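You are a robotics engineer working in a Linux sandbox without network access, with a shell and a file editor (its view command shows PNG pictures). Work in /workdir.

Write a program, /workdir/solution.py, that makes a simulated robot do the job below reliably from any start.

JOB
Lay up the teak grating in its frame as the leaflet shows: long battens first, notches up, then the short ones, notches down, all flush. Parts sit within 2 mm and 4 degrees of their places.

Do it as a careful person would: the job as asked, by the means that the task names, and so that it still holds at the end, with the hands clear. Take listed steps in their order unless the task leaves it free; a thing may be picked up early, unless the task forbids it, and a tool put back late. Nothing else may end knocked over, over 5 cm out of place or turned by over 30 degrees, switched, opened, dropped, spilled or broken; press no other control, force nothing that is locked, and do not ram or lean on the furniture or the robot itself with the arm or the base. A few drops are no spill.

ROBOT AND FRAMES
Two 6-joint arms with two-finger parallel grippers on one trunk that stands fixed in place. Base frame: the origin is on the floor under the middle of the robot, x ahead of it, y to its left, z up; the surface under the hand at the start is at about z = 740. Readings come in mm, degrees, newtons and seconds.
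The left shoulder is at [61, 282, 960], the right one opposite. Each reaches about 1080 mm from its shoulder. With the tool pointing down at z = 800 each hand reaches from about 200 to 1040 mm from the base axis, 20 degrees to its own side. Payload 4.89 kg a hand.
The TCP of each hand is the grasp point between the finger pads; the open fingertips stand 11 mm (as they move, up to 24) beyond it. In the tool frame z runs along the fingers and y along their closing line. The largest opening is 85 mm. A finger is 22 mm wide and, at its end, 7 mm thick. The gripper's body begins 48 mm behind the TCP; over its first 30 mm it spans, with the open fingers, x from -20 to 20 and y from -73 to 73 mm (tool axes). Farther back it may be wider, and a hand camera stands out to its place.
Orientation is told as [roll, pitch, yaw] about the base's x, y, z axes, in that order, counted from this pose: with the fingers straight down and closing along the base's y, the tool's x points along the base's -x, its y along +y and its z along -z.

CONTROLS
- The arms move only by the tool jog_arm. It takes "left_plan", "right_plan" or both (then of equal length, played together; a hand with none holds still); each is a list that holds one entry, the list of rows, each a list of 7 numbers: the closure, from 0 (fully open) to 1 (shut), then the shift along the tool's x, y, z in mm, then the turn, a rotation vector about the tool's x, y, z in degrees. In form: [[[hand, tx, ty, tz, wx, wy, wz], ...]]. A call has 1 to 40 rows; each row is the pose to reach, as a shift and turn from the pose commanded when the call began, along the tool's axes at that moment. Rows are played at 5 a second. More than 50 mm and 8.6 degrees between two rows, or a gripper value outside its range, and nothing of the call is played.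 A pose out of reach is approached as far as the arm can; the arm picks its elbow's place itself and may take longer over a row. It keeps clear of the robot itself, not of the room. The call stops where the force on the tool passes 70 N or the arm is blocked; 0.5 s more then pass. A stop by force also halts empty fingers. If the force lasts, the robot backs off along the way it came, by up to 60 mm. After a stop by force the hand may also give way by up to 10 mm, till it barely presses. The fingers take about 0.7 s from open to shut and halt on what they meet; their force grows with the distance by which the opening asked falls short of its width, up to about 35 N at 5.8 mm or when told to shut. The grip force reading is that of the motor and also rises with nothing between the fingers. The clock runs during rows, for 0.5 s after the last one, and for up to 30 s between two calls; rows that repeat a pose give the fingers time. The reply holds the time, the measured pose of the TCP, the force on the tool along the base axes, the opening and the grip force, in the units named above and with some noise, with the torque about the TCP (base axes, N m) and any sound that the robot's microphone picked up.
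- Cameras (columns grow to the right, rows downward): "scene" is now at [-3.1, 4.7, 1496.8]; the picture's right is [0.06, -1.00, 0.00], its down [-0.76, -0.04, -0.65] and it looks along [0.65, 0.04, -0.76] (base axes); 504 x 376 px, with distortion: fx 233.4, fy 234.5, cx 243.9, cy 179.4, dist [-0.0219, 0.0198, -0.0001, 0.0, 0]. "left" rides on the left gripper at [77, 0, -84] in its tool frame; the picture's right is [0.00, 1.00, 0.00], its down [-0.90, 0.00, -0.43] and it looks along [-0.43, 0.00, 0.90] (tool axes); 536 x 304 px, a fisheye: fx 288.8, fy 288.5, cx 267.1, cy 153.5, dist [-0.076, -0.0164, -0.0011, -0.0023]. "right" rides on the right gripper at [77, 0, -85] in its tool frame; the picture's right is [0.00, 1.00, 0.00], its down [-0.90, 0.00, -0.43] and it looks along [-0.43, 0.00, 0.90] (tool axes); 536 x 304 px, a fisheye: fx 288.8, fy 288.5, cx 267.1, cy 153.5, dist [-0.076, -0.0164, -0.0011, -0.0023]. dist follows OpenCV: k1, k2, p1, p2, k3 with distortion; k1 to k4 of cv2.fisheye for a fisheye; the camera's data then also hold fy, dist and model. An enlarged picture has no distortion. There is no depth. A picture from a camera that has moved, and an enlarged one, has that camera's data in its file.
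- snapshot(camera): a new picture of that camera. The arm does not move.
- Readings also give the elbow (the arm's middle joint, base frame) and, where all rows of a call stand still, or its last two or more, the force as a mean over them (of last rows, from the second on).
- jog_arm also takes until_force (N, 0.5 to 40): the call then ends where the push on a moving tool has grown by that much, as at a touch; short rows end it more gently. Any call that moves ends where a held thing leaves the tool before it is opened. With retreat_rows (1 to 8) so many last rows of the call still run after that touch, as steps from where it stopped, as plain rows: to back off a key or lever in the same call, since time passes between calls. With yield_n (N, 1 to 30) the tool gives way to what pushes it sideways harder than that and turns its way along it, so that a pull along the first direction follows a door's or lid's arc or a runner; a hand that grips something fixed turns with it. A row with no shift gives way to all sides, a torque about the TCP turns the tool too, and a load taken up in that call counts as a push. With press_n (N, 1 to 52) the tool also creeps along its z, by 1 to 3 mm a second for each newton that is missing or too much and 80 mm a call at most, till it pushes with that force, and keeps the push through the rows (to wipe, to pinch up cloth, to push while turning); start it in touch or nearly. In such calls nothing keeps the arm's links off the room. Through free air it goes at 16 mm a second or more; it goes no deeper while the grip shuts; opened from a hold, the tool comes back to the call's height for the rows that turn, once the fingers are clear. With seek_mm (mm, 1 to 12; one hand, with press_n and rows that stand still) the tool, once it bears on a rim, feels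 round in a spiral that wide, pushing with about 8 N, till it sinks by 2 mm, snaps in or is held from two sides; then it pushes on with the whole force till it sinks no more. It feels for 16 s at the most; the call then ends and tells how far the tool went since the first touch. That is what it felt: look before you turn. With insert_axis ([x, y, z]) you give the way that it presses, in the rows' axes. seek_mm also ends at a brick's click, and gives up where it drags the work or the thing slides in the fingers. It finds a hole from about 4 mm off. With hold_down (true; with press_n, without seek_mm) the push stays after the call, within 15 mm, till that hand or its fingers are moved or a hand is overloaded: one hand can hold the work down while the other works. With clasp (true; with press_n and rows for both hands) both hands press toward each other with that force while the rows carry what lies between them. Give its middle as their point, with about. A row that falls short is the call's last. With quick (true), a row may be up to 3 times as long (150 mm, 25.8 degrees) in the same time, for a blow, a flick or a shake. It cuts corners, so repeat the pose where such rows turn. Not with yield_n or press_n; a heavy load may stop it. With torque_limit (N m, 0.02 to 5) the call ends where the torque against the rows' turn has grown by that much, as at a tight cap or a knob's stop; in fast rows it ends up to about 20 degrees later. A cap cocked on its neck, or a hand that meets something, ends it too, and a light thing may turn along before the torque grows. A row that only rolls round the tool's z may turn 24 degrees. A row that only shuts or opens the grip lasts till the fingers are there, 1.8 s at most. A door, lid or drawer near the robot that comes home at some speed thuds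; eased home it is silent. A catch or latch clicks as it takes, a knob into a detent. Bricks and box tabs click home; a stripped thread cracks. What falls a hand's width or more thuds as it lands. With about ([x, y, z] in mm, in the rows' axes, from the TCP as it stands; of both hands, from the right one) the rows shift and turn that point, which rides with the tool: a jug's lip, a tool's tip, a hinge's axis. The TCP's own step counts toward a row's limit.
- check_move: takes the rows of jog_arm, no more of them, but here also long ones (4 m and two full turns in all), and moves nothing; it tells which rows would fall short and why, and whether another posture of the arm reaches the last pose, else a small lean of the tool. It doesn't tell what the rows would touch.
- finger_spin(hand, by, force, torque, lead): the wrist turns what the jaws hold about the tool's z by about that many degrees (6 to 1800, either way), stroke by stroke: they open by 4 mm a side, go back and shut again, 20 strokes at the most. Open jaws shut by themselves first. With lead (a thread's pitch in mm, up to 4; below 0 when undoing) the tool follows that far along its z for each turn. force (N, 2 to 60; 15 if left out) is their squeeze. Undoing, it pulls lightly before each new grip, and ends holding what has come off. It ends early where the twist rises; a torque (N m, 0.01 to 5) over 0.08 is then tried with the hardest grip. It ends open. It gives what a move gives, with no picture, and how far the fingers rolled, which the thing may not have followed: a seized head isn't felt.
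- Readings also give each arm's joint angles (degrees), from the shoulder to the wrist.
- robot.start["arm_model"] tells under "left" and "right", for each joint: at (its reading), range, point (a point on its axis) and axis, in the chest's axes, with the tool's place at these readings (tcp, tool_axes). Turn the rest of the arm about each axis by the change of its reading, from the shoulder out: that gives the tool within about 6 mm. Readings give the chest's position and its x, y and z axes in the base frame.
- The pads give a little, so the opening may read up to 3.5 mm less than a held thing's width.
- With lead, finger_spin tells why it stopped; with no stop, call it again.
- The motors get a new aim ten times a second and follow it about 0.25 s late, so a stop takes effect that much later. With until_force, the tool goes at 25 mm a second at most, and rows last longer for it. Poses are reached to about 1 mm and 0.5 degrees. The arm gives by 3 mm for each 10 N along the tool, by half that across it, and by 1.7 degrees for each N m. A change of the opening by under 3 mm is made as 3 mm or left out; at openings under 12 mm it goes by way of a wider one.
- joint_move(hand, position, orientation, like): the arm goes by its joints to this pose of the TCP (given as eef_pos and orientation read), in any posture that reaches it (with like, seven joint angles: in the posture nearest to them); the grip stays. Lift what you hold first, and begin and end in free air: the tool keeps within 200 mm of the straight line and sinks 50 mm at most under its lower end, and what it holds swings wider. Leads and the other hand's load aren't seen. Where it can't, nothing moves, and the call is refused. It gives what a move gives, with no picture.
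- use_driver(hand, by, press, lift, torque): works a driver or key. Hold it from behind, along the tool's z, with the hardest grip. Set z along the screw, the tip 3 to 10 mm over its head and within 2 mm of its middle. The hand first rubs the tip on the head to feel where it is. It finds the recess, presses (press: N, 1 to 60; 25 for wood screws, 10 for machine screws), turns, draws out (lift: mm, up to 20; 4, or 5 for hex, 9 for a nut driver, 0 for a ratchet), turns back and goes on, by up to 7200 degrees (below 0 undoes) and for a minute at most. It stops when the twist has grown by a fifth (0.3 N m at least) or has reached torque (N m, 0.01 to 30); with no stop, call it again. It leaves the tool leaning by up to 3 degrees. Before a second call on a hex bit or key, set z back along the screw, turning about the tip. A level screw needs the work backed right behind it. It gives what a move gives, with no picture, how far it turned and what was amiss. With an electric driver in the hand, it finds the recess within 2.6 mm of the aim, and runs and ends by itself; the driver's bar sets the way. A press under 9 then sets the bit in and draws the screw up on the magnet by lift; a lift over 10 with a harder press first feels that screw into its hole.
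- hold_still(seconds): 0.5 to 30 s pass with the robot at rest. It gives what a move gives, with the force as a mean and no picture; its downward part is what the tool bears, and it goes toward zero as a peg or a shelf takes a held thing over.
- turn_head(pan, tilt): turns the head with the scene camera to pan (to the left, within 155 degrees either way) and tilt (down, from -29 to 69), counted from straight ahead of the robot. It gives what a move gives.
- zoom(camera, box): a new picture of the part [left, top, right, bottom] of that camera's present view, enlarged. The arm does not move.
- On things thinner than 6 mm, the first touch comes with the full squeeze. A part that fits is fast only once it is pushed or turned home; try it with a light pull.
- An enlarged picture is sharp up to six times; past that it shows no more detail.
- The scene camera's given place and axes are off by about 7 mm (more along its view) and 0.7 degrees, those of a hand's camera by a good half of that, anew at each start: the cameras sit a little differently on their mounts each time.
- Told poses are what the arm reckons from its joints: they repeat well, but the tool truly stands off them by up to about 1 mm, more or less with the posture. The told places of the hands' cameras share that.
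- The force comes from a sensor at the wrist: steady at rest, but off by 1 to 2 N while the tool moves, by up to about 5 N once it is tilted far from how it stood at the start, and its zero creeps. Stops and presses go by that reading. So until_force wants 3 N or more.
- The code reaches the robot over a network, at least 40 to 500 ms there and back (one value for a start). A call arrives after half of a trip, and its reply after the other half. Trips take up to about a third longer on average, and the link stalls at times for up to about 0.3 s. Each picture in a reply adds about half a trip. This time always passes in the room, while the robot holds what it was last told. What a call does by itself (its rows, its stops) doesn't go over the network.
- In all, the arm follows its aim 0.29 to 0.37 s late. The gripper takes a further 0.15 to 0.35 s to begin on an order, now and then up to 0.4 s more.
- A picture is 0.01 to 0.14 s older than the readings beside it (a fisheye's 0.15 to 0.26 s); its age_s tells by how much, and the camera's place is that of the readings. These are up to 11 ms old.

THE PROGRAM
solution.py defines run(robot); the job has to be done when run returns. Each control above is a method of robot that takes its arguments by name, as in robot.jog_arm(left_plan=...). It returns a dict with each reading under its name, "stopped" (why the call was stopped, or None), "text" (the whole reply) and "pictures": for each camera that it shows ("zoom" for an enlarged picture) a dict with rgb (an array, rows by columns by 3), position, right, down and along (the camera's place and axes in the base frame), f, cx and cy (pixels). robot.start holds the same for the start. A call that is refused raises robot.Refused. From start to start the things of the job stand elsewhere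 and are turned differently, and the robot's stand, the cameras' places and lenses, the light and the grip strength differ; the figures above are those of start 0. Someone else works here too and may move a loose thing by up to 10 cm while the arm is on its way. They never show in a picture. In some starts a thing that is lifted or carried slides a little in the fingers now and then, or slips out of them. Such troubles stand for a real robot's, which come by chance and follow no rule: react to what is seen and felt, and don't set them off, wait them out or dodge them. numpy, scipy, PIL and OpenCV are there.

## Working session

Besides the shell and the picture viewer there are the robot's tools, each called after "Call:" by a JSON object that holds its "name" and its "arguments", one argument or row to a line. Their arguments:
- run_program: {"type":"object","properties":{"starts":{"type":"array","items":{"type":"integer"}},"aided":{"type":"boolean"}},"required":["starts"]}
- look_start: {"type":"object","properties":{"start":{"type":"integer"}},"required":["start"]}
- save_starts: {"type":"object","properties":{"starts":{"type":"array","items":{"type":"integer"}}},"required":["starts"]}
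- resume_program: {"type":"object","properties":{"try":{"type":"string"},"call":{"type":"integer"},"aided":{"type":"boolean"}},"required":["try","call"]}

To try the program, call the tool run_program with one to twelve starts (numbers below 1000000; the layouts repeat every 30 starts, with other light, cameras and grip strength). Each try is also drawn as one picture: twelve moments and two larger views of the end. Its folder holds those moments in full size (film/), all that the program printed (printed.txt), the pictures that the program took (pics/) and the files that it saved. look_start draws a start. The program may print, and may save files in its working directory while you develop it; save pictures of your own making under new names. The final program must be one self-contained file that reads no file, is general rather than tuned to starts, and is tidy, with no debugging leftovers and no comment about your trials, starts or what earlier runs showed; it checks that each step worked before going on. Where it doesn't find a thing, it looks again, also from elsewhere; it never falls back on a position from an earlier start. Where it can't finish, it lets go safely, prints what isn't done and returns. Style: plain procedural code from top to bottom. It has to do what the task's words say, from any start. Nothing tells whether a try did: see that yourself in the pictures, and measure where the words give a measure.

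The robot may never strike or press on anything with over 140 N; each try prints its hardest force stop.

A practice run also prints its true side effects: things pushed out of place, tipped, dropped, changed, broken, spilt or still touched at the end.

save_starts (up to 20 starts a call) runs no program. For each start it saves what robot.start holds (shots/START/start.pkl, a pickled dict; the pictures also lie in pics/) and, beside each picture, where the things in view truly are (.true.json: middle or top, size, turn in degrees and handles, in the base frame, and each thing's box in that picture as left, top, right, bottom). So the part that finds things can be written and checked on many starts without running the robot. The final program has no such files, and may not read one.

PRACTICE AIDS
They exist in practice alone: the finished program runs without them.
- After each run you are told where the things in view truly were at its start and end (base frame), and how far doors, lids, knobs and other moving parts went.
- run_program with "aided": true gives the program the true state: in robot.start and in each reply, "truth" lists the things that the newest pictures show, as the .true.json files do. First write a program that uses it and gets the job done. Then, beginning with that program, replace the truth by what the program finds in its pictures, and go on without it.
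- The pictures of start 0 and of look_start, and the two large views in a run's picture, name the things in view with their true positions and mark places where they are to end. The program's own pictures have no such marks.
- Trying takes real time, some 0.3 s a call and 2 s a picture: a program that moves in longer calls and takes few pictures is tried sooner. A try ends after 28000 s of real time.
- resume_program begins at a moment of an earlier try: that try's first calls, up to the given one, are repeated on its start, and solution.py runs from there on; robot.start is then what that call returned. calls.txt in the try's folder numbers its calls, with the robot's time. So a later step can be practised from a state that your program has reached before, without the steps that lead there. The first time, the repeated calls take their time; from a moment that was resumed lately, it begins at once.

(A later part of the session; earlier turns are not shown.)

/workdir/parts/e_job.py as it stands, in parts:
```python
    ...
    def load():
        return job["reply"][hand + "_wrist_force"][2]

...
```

Call:
{"name": "run_program", "arguments": {
  "starts": [151,152,153,154,155,156],
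  "aided": false
}}

```text
start 151: the program ran to its end; ended at 621 s after 337 calls; force stops 0; side effects: none; picture: runs/033_start151/film.png
truly, at the start (base frame, mm): grating frame middle [611.0, -1.0, 754.0], turned -90.0 degrees; long batten middle [492.0, 303.0, 748.0], turned -73.0 degrees; long batten middle [583.0, 356.0, 748.0], turned -99.0 degrees; long batten middle [641.0, 364.0, 748.0], turned -90.0 degrees; long batten middle [710.0, 334.0, 748.0], turned -104.0 degrees; short batten middle [554.0, -181.0, 748.0], turned -7.0 degrees; short batten middle [532.0, -243.0, 748.0], turned 172.0 degrees; short batten middle [667.0, -307.0, 748.0], turned -6.0 degrees; short batten middle [599.0, -384.0, 748.0], turned 7.0 degrees; short batten middle [600.0, -496.0, 748.0], turned 17.0 degrees; leaflet middle [871.0, 300.0, 873.0], turned 90.0 degrees; leaflet middle [895.0, -359.0, 873.0], turned -89.0 degrees
truly, at the end (base frame, mm): grating frame middle [612.0, -1.0, 754.0], turned -90.0 degrees; long batten middle [552.0, -2.0, 757.0], turned -90.0 degrees; long batten middle [632.0, -1.0, 757.0], turned -90.0 degrees; long batten middle [672.0, -1.0, 757.0], turned -90.0 degrees; long batten middle [592.0, -2.0, 757.0], turned -90.0 degrees; short batten middle [612.0, 78.0, 757.0], turned 0.0 degrees; short batten middle [612.0, 38.0, 757.0], turned -180.0 degrees; short batten middle [612.0, -2.0, 757.0], turned 0.0 degrees; short batten middle [612.0, -42.0, 757.0], turned 0.0 degrees; short batten middle [612.0, -81.0, 757.0], turned 0.0 degrees; leaflet middle [895.0, -359.0, 873.0], turned -89.0 degrees

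start 152: the program ran to its end; ended at 790 s after 368 calls; force stops 0; side effects: none; picture: runs/033_start152/film.png
truly, at the start (base frame, mm): grating frame middle [625.0, -21.0, 754.0], turned 94.0 degrees; long batten middle [538.0, 300.0, 748.0], turned -109.0 degrees; long batten middle [647.0, 314.0, 748.0], turned -87.0 degrees; long batten middle [695.0, 305.0, 748.0], turned -93.0 degrees; long batten middle [744.0, 305.0, 748.0], turned -94.0 degrees; short batten middle [608.0, -201.0, 748.0], turned -3.0 degrees; short batten middle [725.0, -279.0, 748.0], turned 2.0 degrees; short batten middle [661.0, -328.0, 748.0], turned -4.0 degrees; short batten middle [727.0, -384.0, 748.0], turned 6.0 degrees; short batten middle [706.0, -516.0, 748.0], turned -120.0 degrees; leaflet middle [921.0, 300.0, 873.0], turned 90.0 degrees; leaflet middle [954.0, -363.0, 873.0], turned -90.0 degrees
truly, at the end (base frame, mm): grating frame middle [626.0, -21.0, 754.0], turned 94.0 degrees; long batten middle [646.0, -20.0, 757.0], turned -86.0 degrees; long batten middle [606.0, -23.0, 757.0], turned -86.0 degrees; long batten middle [686.0, -17.0, 757.0], turned -86.0 degrees; long batten middle [566.0, -25.0, 757.0], turned -86.0 degrees; short batten middle [620.0, 59.0, 757.0], turned 4.0 degrees; short batten middle [629.0, -61.0, 757.0], turned 4.0 degrees; short batten middle [623.0, 19.0, 757.0], turned 4.0 degrees; short batten middle [627.0, -21.0, 757.0], turned 4.0 degrees; short batten middle [632.0, -101.0, 757.0], turned -176.0 degrees

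start 153: the program ran to its end; ended at 590 s after 333 calls; force stops 0; side effects: none; picture: runs/033_start153/film.png
truly, at the start (base frame, mm): grating frame middle [605.0, 150.0, 754.0], turned -90.0 degrees; long batten middle [482.0, 519.0, 748.0], turned -91.0 degrees; long batten middle [575.0, 515.0, 748.0], turned -104.0 degrees; long batten middle [655.0, 462.0, 748.0], turned -89.0 degrees; long batten middle [713.0, 507.0, 748.0], turned -88.0 degrees; short batten middle [534.0, -46.0, 748.0], turned -5.0 degrees; short batten middle [596.0, -122.0, 748.0], turned 4.0 degrees; short batten middle [656.0, -162.0, 748.0], turned 1.0 degrees; short batten middle [661.0, -229.0, 748.0], turned 10.0 degrees; short batten middle [557.0, -342.0, 748.0], turned 1.0 degrees; leaflet middle [885.0, -219.0, 873.0], turned -91.0 degrees; leaflet middle [871.0, 450.0, 873.0], turned 90.0 degrees
truly, at the end (base frame, mm): grating frame middle [607.0, 149.0, 754.0], turned -90.0 degrees; long batten middle [667.0, 149.0, 757.0], turned -90.0 degrees; long batten middle [627.0, 149.0, 757.0], turned -90.0 degrees; long batten middle [547.0, 149.0, 757.0], turned -90.0 degrees; long batten middle [587.0, 149.0, 757.0], turned -90.0 degrees; short batten middle [607.0, 229.0, 757.0], turned 0.0 degrees; short batten middle [607.0, 189.0, 757.0], turned 0.0 degrees; short batten middle [607.0, 109.0, 757.0], turned 0.0 degrees; short batten middle [607.0, 149.0, 757.0], turned 0.0 degrees; short batten middle [607.0, 69.0, 757.0], turned 0.0 degrees; leaflet middle [885.0, -219.0, 873.0], turned -91.0 degrees

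start 154: the program ran to its end; ended at 676 s after 336 calls; force stops 0; side effects: none; picture: runs/033_start154/film.png
truly, at the start (base frame, mm): grating frame middle [511.0, 47.0, 754.0], turned -88.0 degrees; long batten middle [360.0, 355.0, 748.0], turned -75.0 degrees; long batten middle [467.0, 380.0, 748.0], turned -79.0 degrees; long batten middle [537.0, 378.0, 748.0], turned -86.0 degrees; long batten middle [604.0, 359.0, 748.0], turned -79.0 degrees; short batten middle [546.0, -155.0, 748.0], turned -1.0 degrees; short batten middle [543.0, -226.0, 748.0], turned 1.0 degrees; short batten middle [553.0, -262.0, 748.0], turned 2.0 degrees; short batten middle [453.0, -320.0, 748.0], turned -4.0 degrees; short batten middle [598.0, -453.0, 748.0], turned -84.0 degrees; leaflet middle [771.0, 350.0, 873.0], turned 90.0 degrees; leaflet middle [791.0, -264.0, 873.0], turned -88.0 degrees; winch handle middle [925.0, 361.0, 797.0], turned 90.0 degrees; handle rest middle [925.0, 360.0, 754.0], turned 90.0 degrees; bearing spacer middle [930.0, 195.0, 746.0], turned 90.0 degrees; thrust washer middle [942.0, -217.0, 763.0], turned 90.0 degrees
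truly, at the end (base frame, mm): grating frame middle [512.0, 48.0, 754.0], turned -88.0 degrees; long batten middle [452.0, 46.0, 757.0], turned -88.0 degrees; long batten middle [572.0, 50.0, 757.0], turned -88.0 degrees; long batten middle [532.0, 49.0, 757.0], turned -88.0 degrees; long batten middle [492.0, 47.0, 757.0], turned -88.0 degrees; short batten middle [510.0, 128.0, 757.0], turned 2.0 degrees; short batten middle [511.0, 88.0, 757.0], turned 2.0 degrees; short batten middle [512.0, 48.0, 757.0], turned 2.0 degrees; short batten middle [513.0, 8.0, 757.0], turned 2.0 degrees; short batten middle [515.0, -32.0, 757.0], turned -178.0 degrees; leaflet middle [771.0, 350.0, 873.0], turned 90.0 degrees

start 155: the program ran to its end; ended at 953 s after 470 calls; force stops 0; side effects: none; picture: runs/033_start155/film.png
truly, at the start (base frame, mm): grating frame middle [637.0, 162.0, 754.0], turned 176.0 degrees; long batten middle [583.0, 522.0, 748.0], turned -93.0 degrees; long batten middle [630.0, 495.0, 748.0], turned -95.0 degrees; long batten middle [683.0, 456.0, 748.0], turned -89.0 degrees; long batten middle [777.0, 558.0, 748.0], turned 82.0 degrees; short batten middle [585.0, -54.0, 748.0], turned -9.0 degrees; short batten middle [597.0, -112.0, 748.0], turned 4.0 degrees; short batten middle [626.0, -163.0, 748.0], turned -1.0 degrees; short batten middle [671.0, -210.0, 748.0], turned 4.0 degrees; short batten middle [646.0, -342.0, 748.0], turned 127.0 degrees; leaflet middle [922.0, -233.0, 873.0], turned -83.0 degrees
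truly, at the end (base frame, mm): grating frame middle [657.0, 108.0, 754.0], turned 176.0 degrees; long batten middle [659.0, 129.0, 757.0], turned -4.0 degrees; long batten middle [656.0, 89.0, 757.0], turned 176.0 degrees; long batten middle [653.0, 49.0, 757.0], turned 176.0 degrees; long batten middle [661.0, 168.0, 757.0], turned 176.0 degrees; short batten middle [577.0, 114.0, 757.0], turned 86.0 degrees; short batten middle [617.0, 111.0, 757.0], turned 86.0 degrees; short batten middle [657.0, 109.0, 757.0], turned 86.0 degrees; short batten middle [697.0, 106.0, 757.0], turned 86.0 degrees; short batten middle [737.0, 104.0, 757.0], turned -94.0 degrees; leaflet middle [922.0, -233.0, 873.0], turned -83.0 degrees; leaflet middle [921.0, 450.0, 873.0], turned 90.0 degrees

start 156: the program ran to its end; ended at 612 s after 327 calls; force stops 0; side effects: none; picture: runs/033_start156/film.png
truly, at the start (base frame, mm): grating frame middle [607.0, 29.0, 754.0], turned 93.0 degrees; long batten middle [518.0, 412.0, 748.0], turned 85.0 degrees; long batten middle [584.0, 354.0, 748.0], turned -95.0 degrees; long batten middle [648.0, 390.0, 748.0], turned -94.0 degrees; long batten middle [726.0, 406.0, 748.0], turned -87.0 degrees; short batten middle [549.0, -149.0, 748.0], turned 1.0 degrees; short batten middle [541.0, -207.0, 748.0], turned -4.0 degrees; short batten middle [590.0, -249.0, 748.0], turned 1.0 degrees; short batten middle [605.0, -320.0, 748.0], turned 1.0 degrees; short batten middle [565.0, -448.0, 748.0], turned -108.0 degrees; leaflet middle [871.0, 350.0, 873.0], turned 90.0 degrees; leaflet middle [858.0, -269.0, 873.0], turned -92.0 degrees; handle rest middle [1025.0, 360.0, 754.0], turned 90.0 degrees
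truly, at the end (base frame, mm): grating frame middle [631.0, 84.0, 754.0], turned 93.0 degrees; long batten middle [691.0, 87.0, 757.0], turned 93.0 degrees; long batten middle [571.0, 81.0, 757.0], turned -87.0 degrees; long batten middle [611.0, 83.0, 757.0], turned -87.0 degrees; long batten middle [651.0, 85.0, 757.0], turned -87.0 degrees; short batten middle [627.0, 164.0, 757.0], turned 3.0 degrees; short batten middle [629.0, 124.0, 757.0], turned 3.0 degrees; short batten middle [631.0, 84.0, 757.0], turned 3.0 degrees; short batten middle [633.0, 44.0, 757.0], turned 3.0 degrees; short batten middle [636.0, 4.0, 757.0], turned -177.0 degrees; leaflet middle [858.0, -269.0, 873.0], turned -92.0 degrees; leaflet middle [871.0, 350.0, 873.0], turned 90.0 degrees
```

```bash
cd /workdir && cat > t34.py <<'EOF'
import numpy as np
D={141:((606,0,-90),[(546,-1,-90),(626,0,90),(666,0,90),(586,-1,-90)],[(606,79,0),(606,39,0),(606,-1,0),(606,-41,-180),(606,-80,0)]),
144:((606,150,-90),[(626,150,90),(546,150,-90),(666,150,90),(586,150,-90)],[(606,230,0),(606,190,0),(606,110,0),(606,150,-180),(607,70,-180)]),
145:((658,49,-89),[(638,50,-89),(598,49,-89),(678,50,-89),(718,50,91)],[(657,130,-179),(657,90,1),(658,50,1),(658,10,1),(659,-30,1)]),
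146:((558,49,-89),[(578,49,91),(498,49,91),(618,50,-89),(538,49,-89)],[(557,129,1),(557,89,1),(558,49,1),(559,-31,-179),(559,9,-179)]),
148:((706,-1,-90),[(686,-1,-90),(646,-1,-90),(726,-1,-90),(766,-1,-90)],[(706,79,0),(706,39,180),(706,-1,0),(706,-81,0),(706,-41,0)]),
150:((656,99,-90),[(676,99,-90),(596,99,-90),(716,99,-90),(636,99,90)],[(656,179,0),(656,139,0),(656,99,0),(656,59,-180),(656,19,-180)]),
151:((612,-1,-90),[(552,-2,-90),(632,-1,-90),(672,-1,-90),(592,-2,-90)],[(612,78,0),(612,38,-180),(612,-2,0),(612,-42,0),(612,-81,0)]),
152:((626,-21,94),[(646,-20,-86),(606,-23,-86),(686,-17,-86),(566,-25,-86)],[(620,59,4),(629,-61,4),(623,19,4),(627,-21,4),(632,-101,-176)]),
153:((607,149,-90),[(667,149,-90),(627,149,-90),(547,149,-90),(587,149,-90)],[(607,229,0),(607,189,0),(607,109,0),(607,149,0),(607,69,0)]),
154:((512,48,-88),[(452,46,-88),(572,50,-88),(532,49,-88),(492,47,-88)],[(510,128,2),(511,88,2),(512,48,2),(513,8,2),(515,-32,-178)]),
155:((657,108,176),[(659,129,-4),(656,89,176),(653,49,176),(661,168,176)],[(577,114,86),(617,111,86),(657,109,86),(697,106,86),(737,104,-94)]),
156:((631,84,93),[(691,87,93),(571,81,-87),(611,83,-87),(651,85,-87)],[(627,164,3),(629,124,3),(631,84,3),(633,44,3),(636,4,-177)])}
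for s,(f,L,S) in D.items():
    a=np.radians(f[2]);R=np.array([[np.cos(a),np.sin(a)],[-np.sin(a),np.cos(a)]])
    l=np.array([R@(np.array(b[:2])-f[:2]) for b in L]);l=l[l[:,1].argsort()]-[(0,y) for y in(-60,-20,20,60)]
    h=np.array([R@(np.array(b[:2])-f[:2]) for b in S]);h=h[h[:,0].argsort()]-[(x,0) for x in(-80,-40,0,40,80)]
    ang=max([abs((b[2]-f[2]+90)%180-90) for b in L]+[abs((b[2]-f[2])%180-90) for b in S])
    print(s,'max off %.1f mm'%np.hypot(*np.vstack([l,h]).T).max(),'angle',ang)
EOF
python t34.py; for r in runs/032_* runs/033_*; do echo $r $(cat $r/printed.txt | wc -c) pics $(ls $r/pics/*.png | wc -l) left $(ls $r/pics/*left*.png | wc -l) right $(ls $r/pics/*right*.png | wc -l); done; cat t20.py; cmp solution.py runs/033_start156/solution.py && echo same
```

```text
141 max off 1.0 mm angle 0
144 max off 1.0 mm angle 0
145 max off 1.3 mm angle 0
146 max off 1.0 mm angle 0
148 max off 0.0 mm angle 0
150 max off 0.0 mm angle 0
151 max off 1.0 mm angle 0
152 max off 1.0 mm angle 0
153 max off 0.0 mm angle 0
154 max off 0.8 mm angle 0
155 max off 1.6 mm angle 0
156 max off 0.8 mm angle 0
runs/032_start141 0 pics 64 left 36 right 27
runs/032_start144 0 pics 70 left 36 right 33
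runs/032_start145 0 pics 52 left 24 right 27
runs/032_start146 0 pics 74 left 26 right 47
runs/032_start148 0 pics 62 left 26 right 35
runs/032_start150 0 pics 58 left 30 right 27
runs/033_start151 0 pics 58 left 30 right 27
runs/033_start152 0 pics 60 left 27 right 32
runs/033_start153 0 pics 58 left 24 right 33
runs/033_start154 0 pics 55 left 25 right 29
runs/033_start155 0 pics 75 left 42 right 32
runs/033_start156 0 pics 57 left 24 right 32
import sys,glob,json,cv2,numpy as np
r=sys.argv[1]
T=[(int(l.split()[0]),float(l.split()[1])) for l in open(r+'/calls.txt') if 'snapshot' in l]
P=[p for p in sorted(glob.glob(r+'/pics/*.png')) if not p.split('/')[-1].startswith('000')]
if len(sys.argv)==2:
    for i,(p,t) in enumerate(zip(P,T)):
        j=json.load(open(p[:-4]+'.json')); print(i,t,p.split('/')[-1],np.round(j['position']).astype(int))
else:
    ims=[]
    for i in map(int,sys.argv[3:]):
        im=cv2.imread(P[i]); cv2.putText(im,f'{i} {T[i][1]:.0f}s',(5,20),0,0.7,(0,255,255),2); ims.append(im)
    n=int(sys.argv[2]); ims+=[ims[0]*0]*(-len(ims)%n)
    cv2.imwrite('view/m.png',np.vstack([np.hstack(ims[i:i+n]) for i in range(0,len(ims),n)]))
same
```

View /workdir/runs/033_start155/film.png

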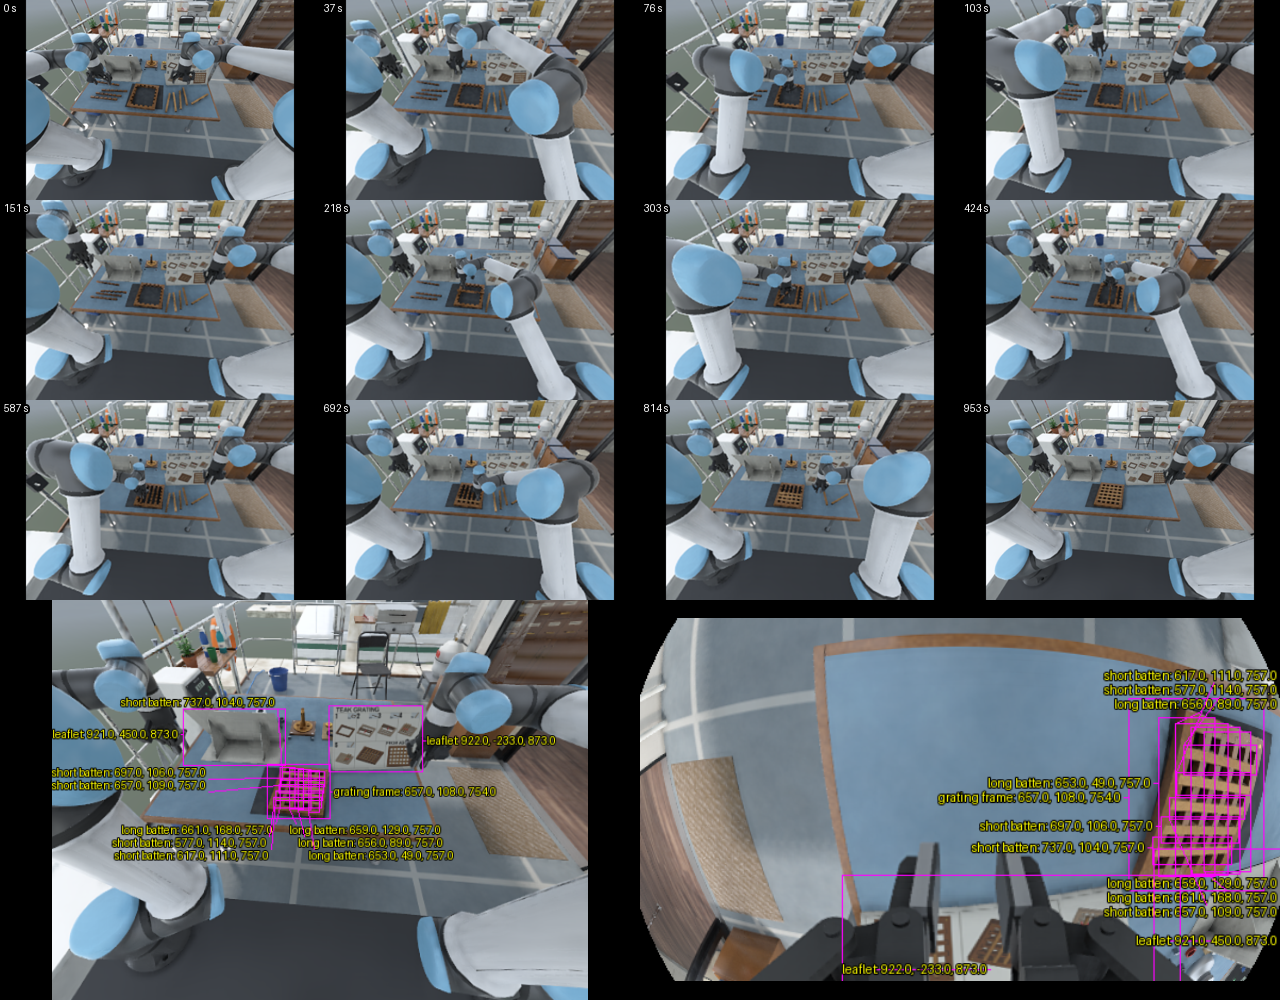

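View /workdir/runs/033_start156/film.png

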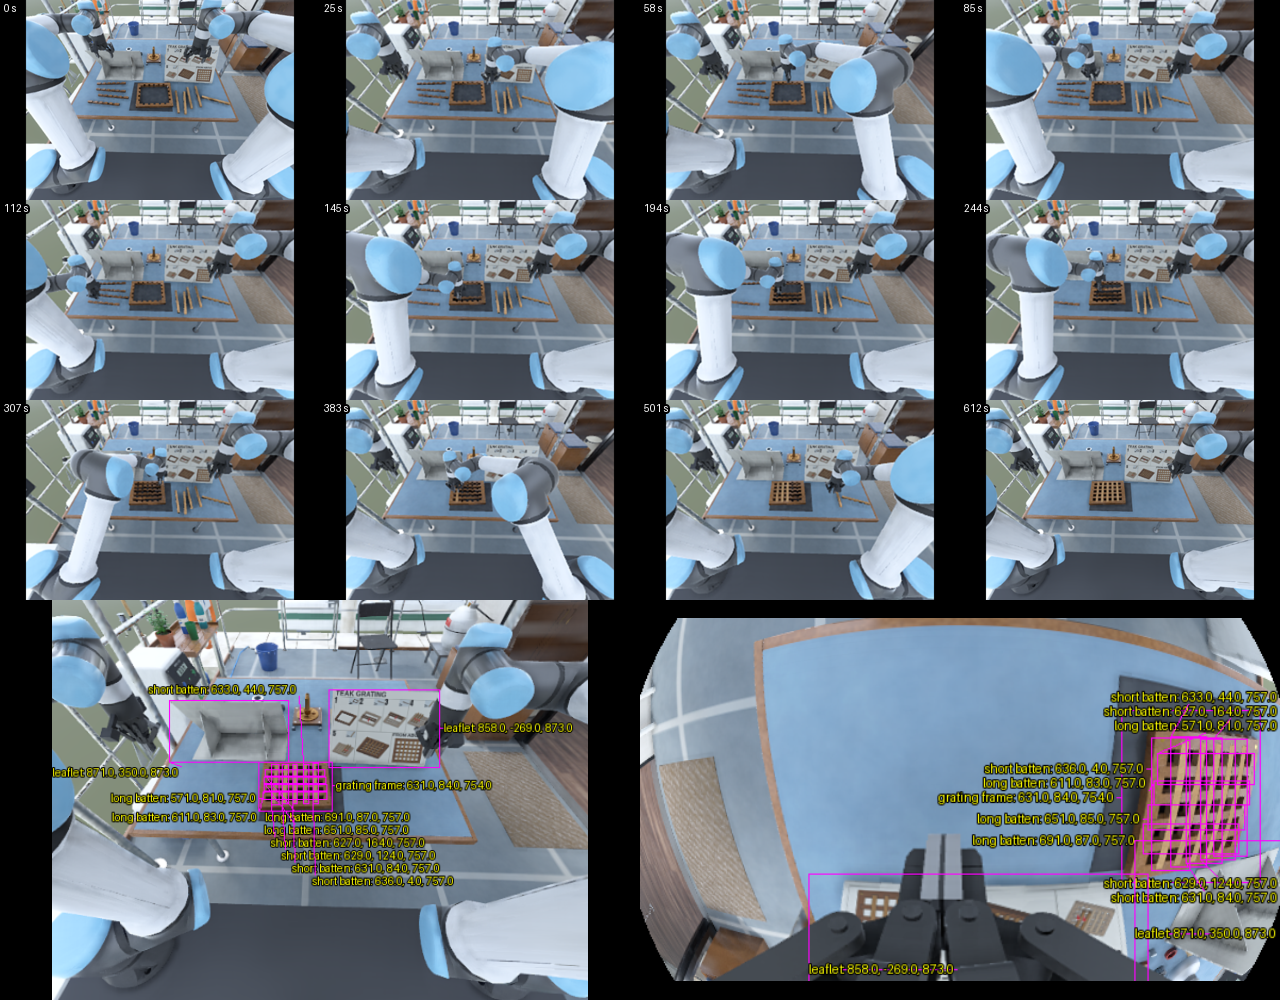

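```bash
cd /workdir && cat > t35.py <<'EOF'
import sys,glob,json,numpy as np
for r in sys.argv[1:]:
    T=[float(l.split()[1]) for l in open(r+'/calls.txt') if 'snapshot' in l]
    P=[p for p in sorted(glob.glob(r+'/pics/*.png')) if not p.split('/')[-1].startswith('000')]
    out=[]
    for i,(p,t) in enumerate(zip(P,T)):
        j=json.load(open(p[:-4]+'.json')); x,y,z=np.round(j['position']).astype(int)
        out.append(f"{i}{p.split('_')[-1][0].upper()}{t:.0f}({x},{y},{z})")
    print(r); print(' '.join(out[10:]) if '155' not in r and '156' not in r and '152' not in r else ' '.join(out)); print()
EOF
python t35.py runs/032_* runs/033_*
```

```text
runs/032_start141
10L63(590,72,1199) 11L66(420,71,1199) 12L69(419,372,1199) 13L72(589,371,1199) 14L81(446,455,936) 15L84(524,432,896) 16L96(545,164,884) 17L129(513,486,936) 18L132(592,479,895) 19L150(590,70,1199) 20L153(420,70,1199) 21L156(419,370,1199) 22L159(590,370,1199) 23L166(577,481,936) 24L169(657,486,895) 25L185(588,70,1199) 26L188(419,71,1200) 27L192(419,370,1200) 28L195(589,370,1199) 29L202(666,505,936) 30L205(746,494,896) 31L218(584,164,884) 32L251(510,453,936) 33L254(591,446,896) 34L266(626,164,884) 35L303(592,211,937) 36L306(672,216,897) 37L324(665,164,884) 38L358(460,0,1159) 39L359(460,0,1159) 40R366(589,-70,1201) 41R369(418,-71,1201) 42R373(419,-370,1201) 43R376(589,-371,1201) 44R383(422,-274,943) 45R386(432,-195,904) 46R397(462,79,892) 47R430(403,-335,943) 48R433(406,-256,904) 49R446(462,40,891) 50R485(502,-413,942) 51R488(505,-333,902) 52R501(463,0,892) 53R535(444,-472,945) 54R538(465,-393,904) 55R550(463,-41,892) 56R584(507,-564,944) 57R587(534,-489,904) 58R601(464,-80,892) 59R638(461,-2,1163) 60R639(461,-2,1163)

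runs/032_start144
10L60(589,220,1200) 11L63(420,220,1200) 12L67(420,520,1200) 13L70(590,519,1199) 14L77(509,596,936) 15L80(589,597,896) 16L92(545,314,885) 17L125(591,648,936) 18L128(670,642,897) 19L144(590,219,1200) 20L147(420,220,1200) 21L151(419,519,1199) 22L154(590,519,1200) 23L161(657,639,937) 24L164(736,630,897) 25L177(585,313,886) 26L210(388,693,938) 27L213(466,713,898) 28L231(589,220,1200) 29L234(420,220,1199) 30L238(420,520,1200) 31L241(590,520,1199) 32L247(438,569,937) 33L250(517,582,896) 34L263(625,313,885) 35L299(569,379,937) 36L302(648,372,897) 37L319(666,314,885) 38L353(459,150,1160) 39L354(459,150,1160) 40R361(590,79,1202) 41R364(420,80,1202) 42R368(419,-221,1202) 43R371(589,-221,1201) 44R391(534,28,943) 45R394(537,-52,903) 46R406(462,229,893) 47R438(519,-164,944) 48R441(520,-84,904) 49R456(460,190,892) 50R494(474,-54,943) 51R496(478,-133,903) 52R512(589,79,1201) 53R515(419,80,1201) 54R518(418,-220,1201) 55R521(589,-220,1201) 56R530(485,-267,943) 57R533(501,-188,904) 58R546(461,149,893) 59R578(431,-55,944) 60R581(436,-135,904) 61R594(422,109,893) 62R634(443,-345,941) 63R636(480,-417,901) 64R650(463,70,891) 65R682(460,149,1161) 66R684(460,149,1161)

runs/032_start145
10L66(640,120,1199) 11L69(470,120,1199) 12L73(469,420,1199) 13L76(639,420,1198) 14L84(562,514,936) 15L87(642,512,895) 16L100(595,213,884) 17L134(510,534,936) 18L137(590,526,896) 19L150(636,213,884) 20L185(609,616,935) 21L188(688,620,895) 22L202(674,214,884) 23L236(686,632,934) 24L239(766,630,894) 25L254(716,213,885) 26L288(510,52,1160) 27L290(510,52,1160) 28R298(639,-22,1200) 29R301(470,-22,1200) 30R305(469,-321,1200) 31R308(639,-321,1199) 32R315(590,-86,944) 33R318(600,-166,904) 34R332(511,128,891) 35R365(602,-120,942) 36R368(603,-199,902) 37R382(512,87,892) 38R416(551,-177,944) 39R419(559,-257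,904) 40R432(512,48,891) 41R472(525,-254,944) 42R475(525,-334,904) 43R488(512,8,891) 44R522(582,-368,944) 45R525(598,-448,904) 46R539(514,-32,892) 47R579(510,49,1161) 48R581(510,49,1161)

runs/032_start146
10L65(539,121,1199) 11L68(370,121,1199) 12L72(369,420,1199) 13L75(539,421,1199) 14L83(460,463,936) 15L86(540,470,896) 16L98(494,214,885) 17L132(611,508,936) 18L135(689,496,896) 19L148(536,213,885) 20L181(440,526,935) 21L184(509,487,896) 22L197(576,214,885) 23L231(534,534,937) 24L234(615,536,897) 25L246(615,214,884) 26L280(412,50,1160) 27L282(412,50,1160) 28R289(540,-21,1200) 29R292(370,-21,1200) 30R296(370,-320,1200) 31R299(539,-321,1200) 32R311(470,-95,944) 33R314(473,-175,904) 34R327(412,128,891) 35R364(424,-295,945) 36R367(426,-216,904) 37R380(413,89,892) 38R419(443,-203,944) 39R422(446,-283,904) 40R435(414,49,891) 41R476(493,-397,943) 42R478(499,-317,904) 43R494(541,-20,1201) 44R498(371,-20,1201) 45R501(371,-320,1201) 46R504(542,-320,1201) 47R511(369,-439,944) 48R514(421,-378,904) 49R528(415,7,892) 50R561(493,-259,943) 51R564(494,-340,903) 52R583(542,-21,1201) 53R586(372,-20,1201) 54R590(372,-320,1201) 55R593(541,-320,1201) 56R603(460,-179,946) 57R606(461,-99,906) 58R629(542,-20,1201) 59R632(373,-20,1201) 60R636(372,-320,1201) 61R639(542,-321,1201) 62R650(629,-182,946) 63R652(631,-103,906) 64L678(441,108,966) 65L680(443,27,927) 66R724(432,-96,945) 67R726(434,-176,905) 68R738(374,-33,891) 69R778(414,49,1162) 70R780(414,49,1162)

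runs/032_start148
10L73(690,71,1199) 11L77(520,72,1199) 12L82(521,371,1198) 13L85(691,370,1198) 14L93(620,444,936) 15L97(700,448,896) 16L111(646,164,884) 17L148(474,417,936) 18L151(547,448,897) 19L166(685,164,884) 20L202(686,464,936) 21L206(766,460,895) 22L221(726,163,884) 23L258(718,466,936) 24L261(797,473,897) 25L276(767,164,884) 26L313(560,0,1158) 27L315(560,0,1158) 28R324(690,-71,1200) 29R327(521,-71,1200) 30R332(520,-370,1201) 31R336(690,-370,1201) 32R344(504,-114,944) 33R348(505,-194,904) 34R362(563,79,892) 35R405(570,-181,943) 36R409(578,-260,904) 37R423(563,39,893) 38R460(624,-390,944) 39R464(632,-312,905) 40R478(563,0,892) 41R515(536,-330,943) 42R518(542,-409,903) 43R539(692,-71,1201) 44R542(522,-70,1202) 45R547(521,-370,1202) 46R551(691,-370,1202) 47R557(539,-503,944) 48R561(575,-575,903) 49R577(562,-42,893) 50R612(552,-128,943) 51R615(556,-209,903) 52L642(590,58,967) 53L645(591,-22,927) 54R696(512,-129,943) 55R699(516,-209,903) 56R713(523,-81,893) 57R749(562,0,1162) 58R751(562,0,1162)

runs/032_start150
10L63(639,171,1199) 11L66(469,171,1199) 12L70(469,470,1199) 13L73(639,470,1199) 14L81(568,550,936) 15L84(647,536,895) 16L96(594,263,884) 17L130(713,561,935) 18L132(794,557,896) 19L145(635,264,884) 20L179(445,574,936) 21L182(524,559,896) 22L189(640,169,1199) 23L192(470,169,1200) 24L196(470,469,1200) 25L199(640,469,1200) 26L206(521,563,936) 27L209(600,548,897) 28L222(674,263,884) 29L255(646,581,937) 30L258(725,588,897) 31L271(714,264,885) 32L304(509,100,1159) 33L306(509,100,1159) 34R313(637,30,1201) 35R316(468,29,1200) 36R320(468,-271,1201) 37R323(638,-271,1200) 38R330(531,-165,943) 39R333(540,-85,903) 40R345(510,178,891) 41R378(596,-97,943) 42R381(606,-176,904) 43R394(512,139,892) 44R427(559,-138,942) 45R430(559,-218,902) 46R443(512,99,891) 47R477(501,-305,942)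 48R480(546,-371,902) 49R494(512,58,892) 50R528(532,-491,940) 51R531(548,-412,900) 52R545(511,19,890) 53R578(511,100,1161) 54R579(511,100,1161)

runs/033_start151
10L67(594,70,1198) 11L70(425,70,1198) 12L74(425,370,1198) 13L78(594,369,1198) 14L85(374,408,936) 15L88(451,433,895) 16L106(594,68,1198) 17L109(425,67,1198) 18L113(424,368,1199) 19L117(594,368,1198) 20L124(395,357,949) 21L127(472,377,909) 22L140(550,162,884) 23L174(667,485,936) 24L177(744,465,896) 25L191(590,163,884) 26L225(525,503,935) 27L228(604,490,896) 28L242(632,163,884) 29L276(560,498,935) 30L279(640,498,895) 31L292(670,163,884) 32L327(464,-2,1158) 33L329(464,-2,1158) 34R336(595,-72,1200) 35R340(425,-72,1201) 36R344(425,-372,1200) 37R347(594,-372,1200) 38R354(428,-246,944) 39R358(438,-167,904) 40R370(466,78,892) 41R404(404,-308,944) 42R407(415,-228,904) 43R421(467,38,892) 44R455(543,-375,943) 45R458(552,-295,904) 46R471(467,-2,892) 47R508(473,-321,943) 48R511(484,-400,903) 49R525(468,-42,892) 50R559(465,-454,944) 51R562(488,-531,903) 52R576(469,-81,892) 53R616(465,-2,1162) 54R618(465,-2,1162)

runs/033_start152
0R7(472,-10,1161) 1R21(604,-95,991) 2R26(547,79,991) 3R30(548,-121,991) 4R35(604,53,991) 5L44(479,-20,1159) 6L58(610,-98,989) 7L63(554,-124,989) 8L67(554,76,989) 9L72(610,49,989) 10L78(609,49,1200) 11L82(439,50,1200) 12L87(439,349,1199) 13L91(609,349,1199) 14L99(675,446,937) 15L103(755,440,897) 16L121(553,137,884) 17L158(560,445,938) 18L162(641,449,897) 19L177(593,140,885) 20L216(507,454,936) 21L220(582,428,896) 22L235(633,144,884) 23L273(623,445,937) 24L277(703,440,896) 25L292(674,146,884) 26L330(480,-22,1159) 27L333(480,-22,1159) 28R341(611,-92,1202) 29R345(441,-92,1202) 30R350(441,-392,1202) 31R354(610,-392,1201) 32R366(487,-278,944) 33R370(492,-198,904) 34R385(477,48,891) 35R422(605,-206,945) 36R426(608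,-285,905) 37R446(610,-90,1201) 38R450(440,-90,1200) 39R455(440,-391,1201) 40R459(610,-391,1201) 41R470(570,-297,944) 42R474(585,-218,904) 43R535(538,-400,944) 44R539(544,-320,904) 45R554(480,7,892) 46R592(603,-317,943) 47R596(610,-397,903) 48R612(482,-32,891) 49L654(503,435,942) 50L658(578,408,902) 51L676(486,-71,890) 52R721(578,-581,943) 53R725(649,-620,903) 54R746(488,-113,891) 55R784(481,-21,1162) 56R786(481,-21,1162)

runs/033_start153
10L63(590,220,1199) 11L66(420,219,1200) 12L70(421,520,1200) 13L73(591,519,1200) 14L80(573,595,936) 15L83(653,597,896) 16L98(545,312,884) 17L132(629,638,937) 18L134(709,642,896) 19L148(586,313,885) 20L181(529,665,937) 21L184(608,646,896) 22L196(627,313,884) 23L230(406,656,938) 24L233(486,654,898) 25L246(667,313,884) 26L280(460,150,1159) 27L281(460,150,1159) 28R288(590,79,1201) 29R292(420,78,1200) 30R295(420,-221,1200) 31R298(590,-222,1200) 32R307(410,-116,943) 33R310(418,-35,903) 34R323(461,228,890) 35R355(473,-50,943) 36R358(479,-131,903) 37R371(463,189,890) 38R403(537,-84,942) 39R406(538,-165,902) 40R423(590,78,1199) 41R426(421,78,1199) 42R430(420,-222,1199) 43R433(590,-221,1199) 44R438(531,-172,941) 45R441(546,-251,901) 46R455(462,149,890) 47R488(488,-234,942) 48R491(491,-154,903) 49R504(423,110,890) 50R537(441,-265,942) 51R540(442,-345,902) 52R553(462,69,890) 53R586(461,149,1160) 54R587(461,149,1160)

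runs/033_start154
10L73(497,119,1200) 11L76(326,118,1200) 12L81(326,418,1200) 13L85(496,418,1200) 14L93(250,463,944) 15L96(327,483,904) 16L111(447,210,885) 17L146(499,478,938) 18L150(577,494,898) 19L164(488,210,885) 20L191(487,212,887) 21L227(450,510,937) 22L230(529,514,897) 23L245(527,212,885) 24L280(364,499,936) 25L284(443,514,897) 26L299(568,214,886) 27L335(368,50,1162) 28L337(368,50,1162) 29R346(495,-22,1202) 30R349(325,-23,1202) 31R354(326,-322,1202) 32R357(496,-323,1202) 33R368(429,-234,944) 34R371(430,-154,904) 35R386(365,123,892) 36R421(427,-149,946) 37R425(428,-228,906) 38R439(366,83,891) 39R475(436,-187,944) 40R478(437,-266,905) 41R492(368,43,892) 42R528(332,-394,945) 43R532(337,-313,904) 44R546(369,4,892) 45R586(531,-579,942) 46R589(612,-571,902) 47R619(389,-233,943) 48R622(390,-153,903) 49R635(330,-38,892) 50R671(366,48,1162) 51R673(366,48,1162)

runs/033_start155
0R7(490,170,1161) 1R19(617,93,990) 2R24(549,254,991) 3R28(561,67,991) 4R32(616,240,991) 5R37(491,166,1161) 6R50(635,39,990) 7R55(579,212,991) 8R59(579,13,991) 9R64(635,188,991) 10L72(509,108,1159) 11L85(634,40,989) 12L90(578,13,989) 13L94(578,213,989) 14L98(634,187,989) 15L103(639,178,1199) 16L107(469,178,1198) 17L111(469,478,1199) 18L115(639,478,1199) 19L123(600,591,935) 20L126(680,592,895) 21L144(639,177,1198) 22L148(469,177,1198) 23L152(469,477,1198) 24L156(639,477,1199) 25L167(586,594,935) 26L170(667,594,895) 27L226(605,248,964) 28L230(684,242,923) 29L244(488,59,884) 30L281(557,636,938) 31L284(637,630,898) 32L307(639,178,1199) 33L311(470,178,1199) 34L315(469,479,1199) 35L319(639,478,1199) 36L326(421,174,953) 37L330(457,246,913) 38L383(587,-24,963) 39L386(667,-29,923) 40L444(606,286,962) 41L448(686,281,922) 42L462(450,102,884) 43L500(508,661,936) 44L503(588,657,896) 45L521(493,141,885) 46L558(713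,704,935) 47L561(793,693,896) 48L580(497,180,884) 49L616(510,108,1160) 50L617(510,108,1160) 51R625(640,37,1201) 52R629(470,37,1201) 53R634(469,-263,1201) 54R637(638,-263,1200) 55R645(458,-115,944) 56R648(470,-36,904) 57R665(566,-31,892) 58R701(474,-42,944) 59R704(480,-122,904) 60R720(606,-32,892) 61R756(508,-242,944) 62R760(509,-162,904) 63R775(646,-35,892) 64R815(548,-140,944) 65R819(554,-220,903) 66R834(687,-38,891) 67R873(511,-298,943) 68R876(575,-250,903) 69R895(727,-41,891) 70R948(510,107,1160) 71R950(510,107,1160)

runs/033_start156
0R6(455,28,1161) 1R18(583,-55,991) 2R23(527,118,991) 3R26(527,-81,991) 4R30(583,92,991) 5R35(457,18,1161) 6R47(606,0,990) 7R52(550,173,991) 8R55(550,-27,991) 9R59(606,148,991) 10L67(484,84,1160) 11L79(610,12,989) 12L83(554,-15,989) 13L86(554,185,990) 14L91(611,159,989) 15L95(614,153,1200) 16L99(444,153,1199) 17L103(445,453,1200) 18L106(614,453,1200) 19L113(517,496,937) 20L117(597,489,897) 21L130(561,244,884) 22L164(578,530,937) 23L168(658,524,897) 24L180(602,246,885) 25L215(639,536,937) 26L218(720,540,897) 27L233(642,248,885) 28L267(450,553,937) 29L270(530,546,897) 30L284(682,251,884) 31L319(485,84,1160) 32L321(485,84,1160) 33R328(613,13,1201) 34R332(444,12,1200) 35R335(443,-287,1201) 36R339(614,-287,1201) 37R346(431,-74,943) 38R349(433,-153,903) 39R364(481,155,891) 40R399(421,-280,943) 41R402(426,-200,903) 42R416(484,118,891) 43R450(472,-172,943) 44R453(474,-252,903) 45R467(486,76,892) 46R502(487,-244,944) 47R505(490,-324,904) 48R519(489,35,892) 49R554(452,-535,946) 50R557(529,-560,905) 51R573(491,-3,892) 52R607(486,82,1162) 53R609(486,82,1162)
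```

```bash
cd /workdir && cat > t36.py <<'EOF'
import sys,glob,cv2,numpy as np
def pics(r): return [p for p in sorted(glob.glob(r+'/pics/*.png')) if not p.split('/')[-1].startswith('000')]
rows=[]
for a in sys.argv[2:]:
    s,idx=a.split(':'); r=glob.glob(f'runs/03[2-9]_start{s}')[0]; P=pics(r); row=[]
    for i in map(int,idx.split(',')):
        im=cv2.imread(P[i]); cv2.putText(im,f'{s} #{i}',(5,22),0,0.7,(0,255,255),2); row.append(im)
    rows.append(np.hstack(row))
cv2.imwrite(sys.argv[1],np.vstack(rows))
EOF
python t36.py view/a.png 141:13,18,22 141:24,28,30 144:13,18,22 144:27,31,33 144:43,51,55
python t36.py view/b.png 146:31,42,46 146:51,55,61 148:31,42,46 150:13,21,25 151:13,15,19
python t36.py view/c.png 152:31,36,40 153:31,39,43 155:18,20,24 155:31,32,37 156:0,1,5
```

```text
(no output)
```

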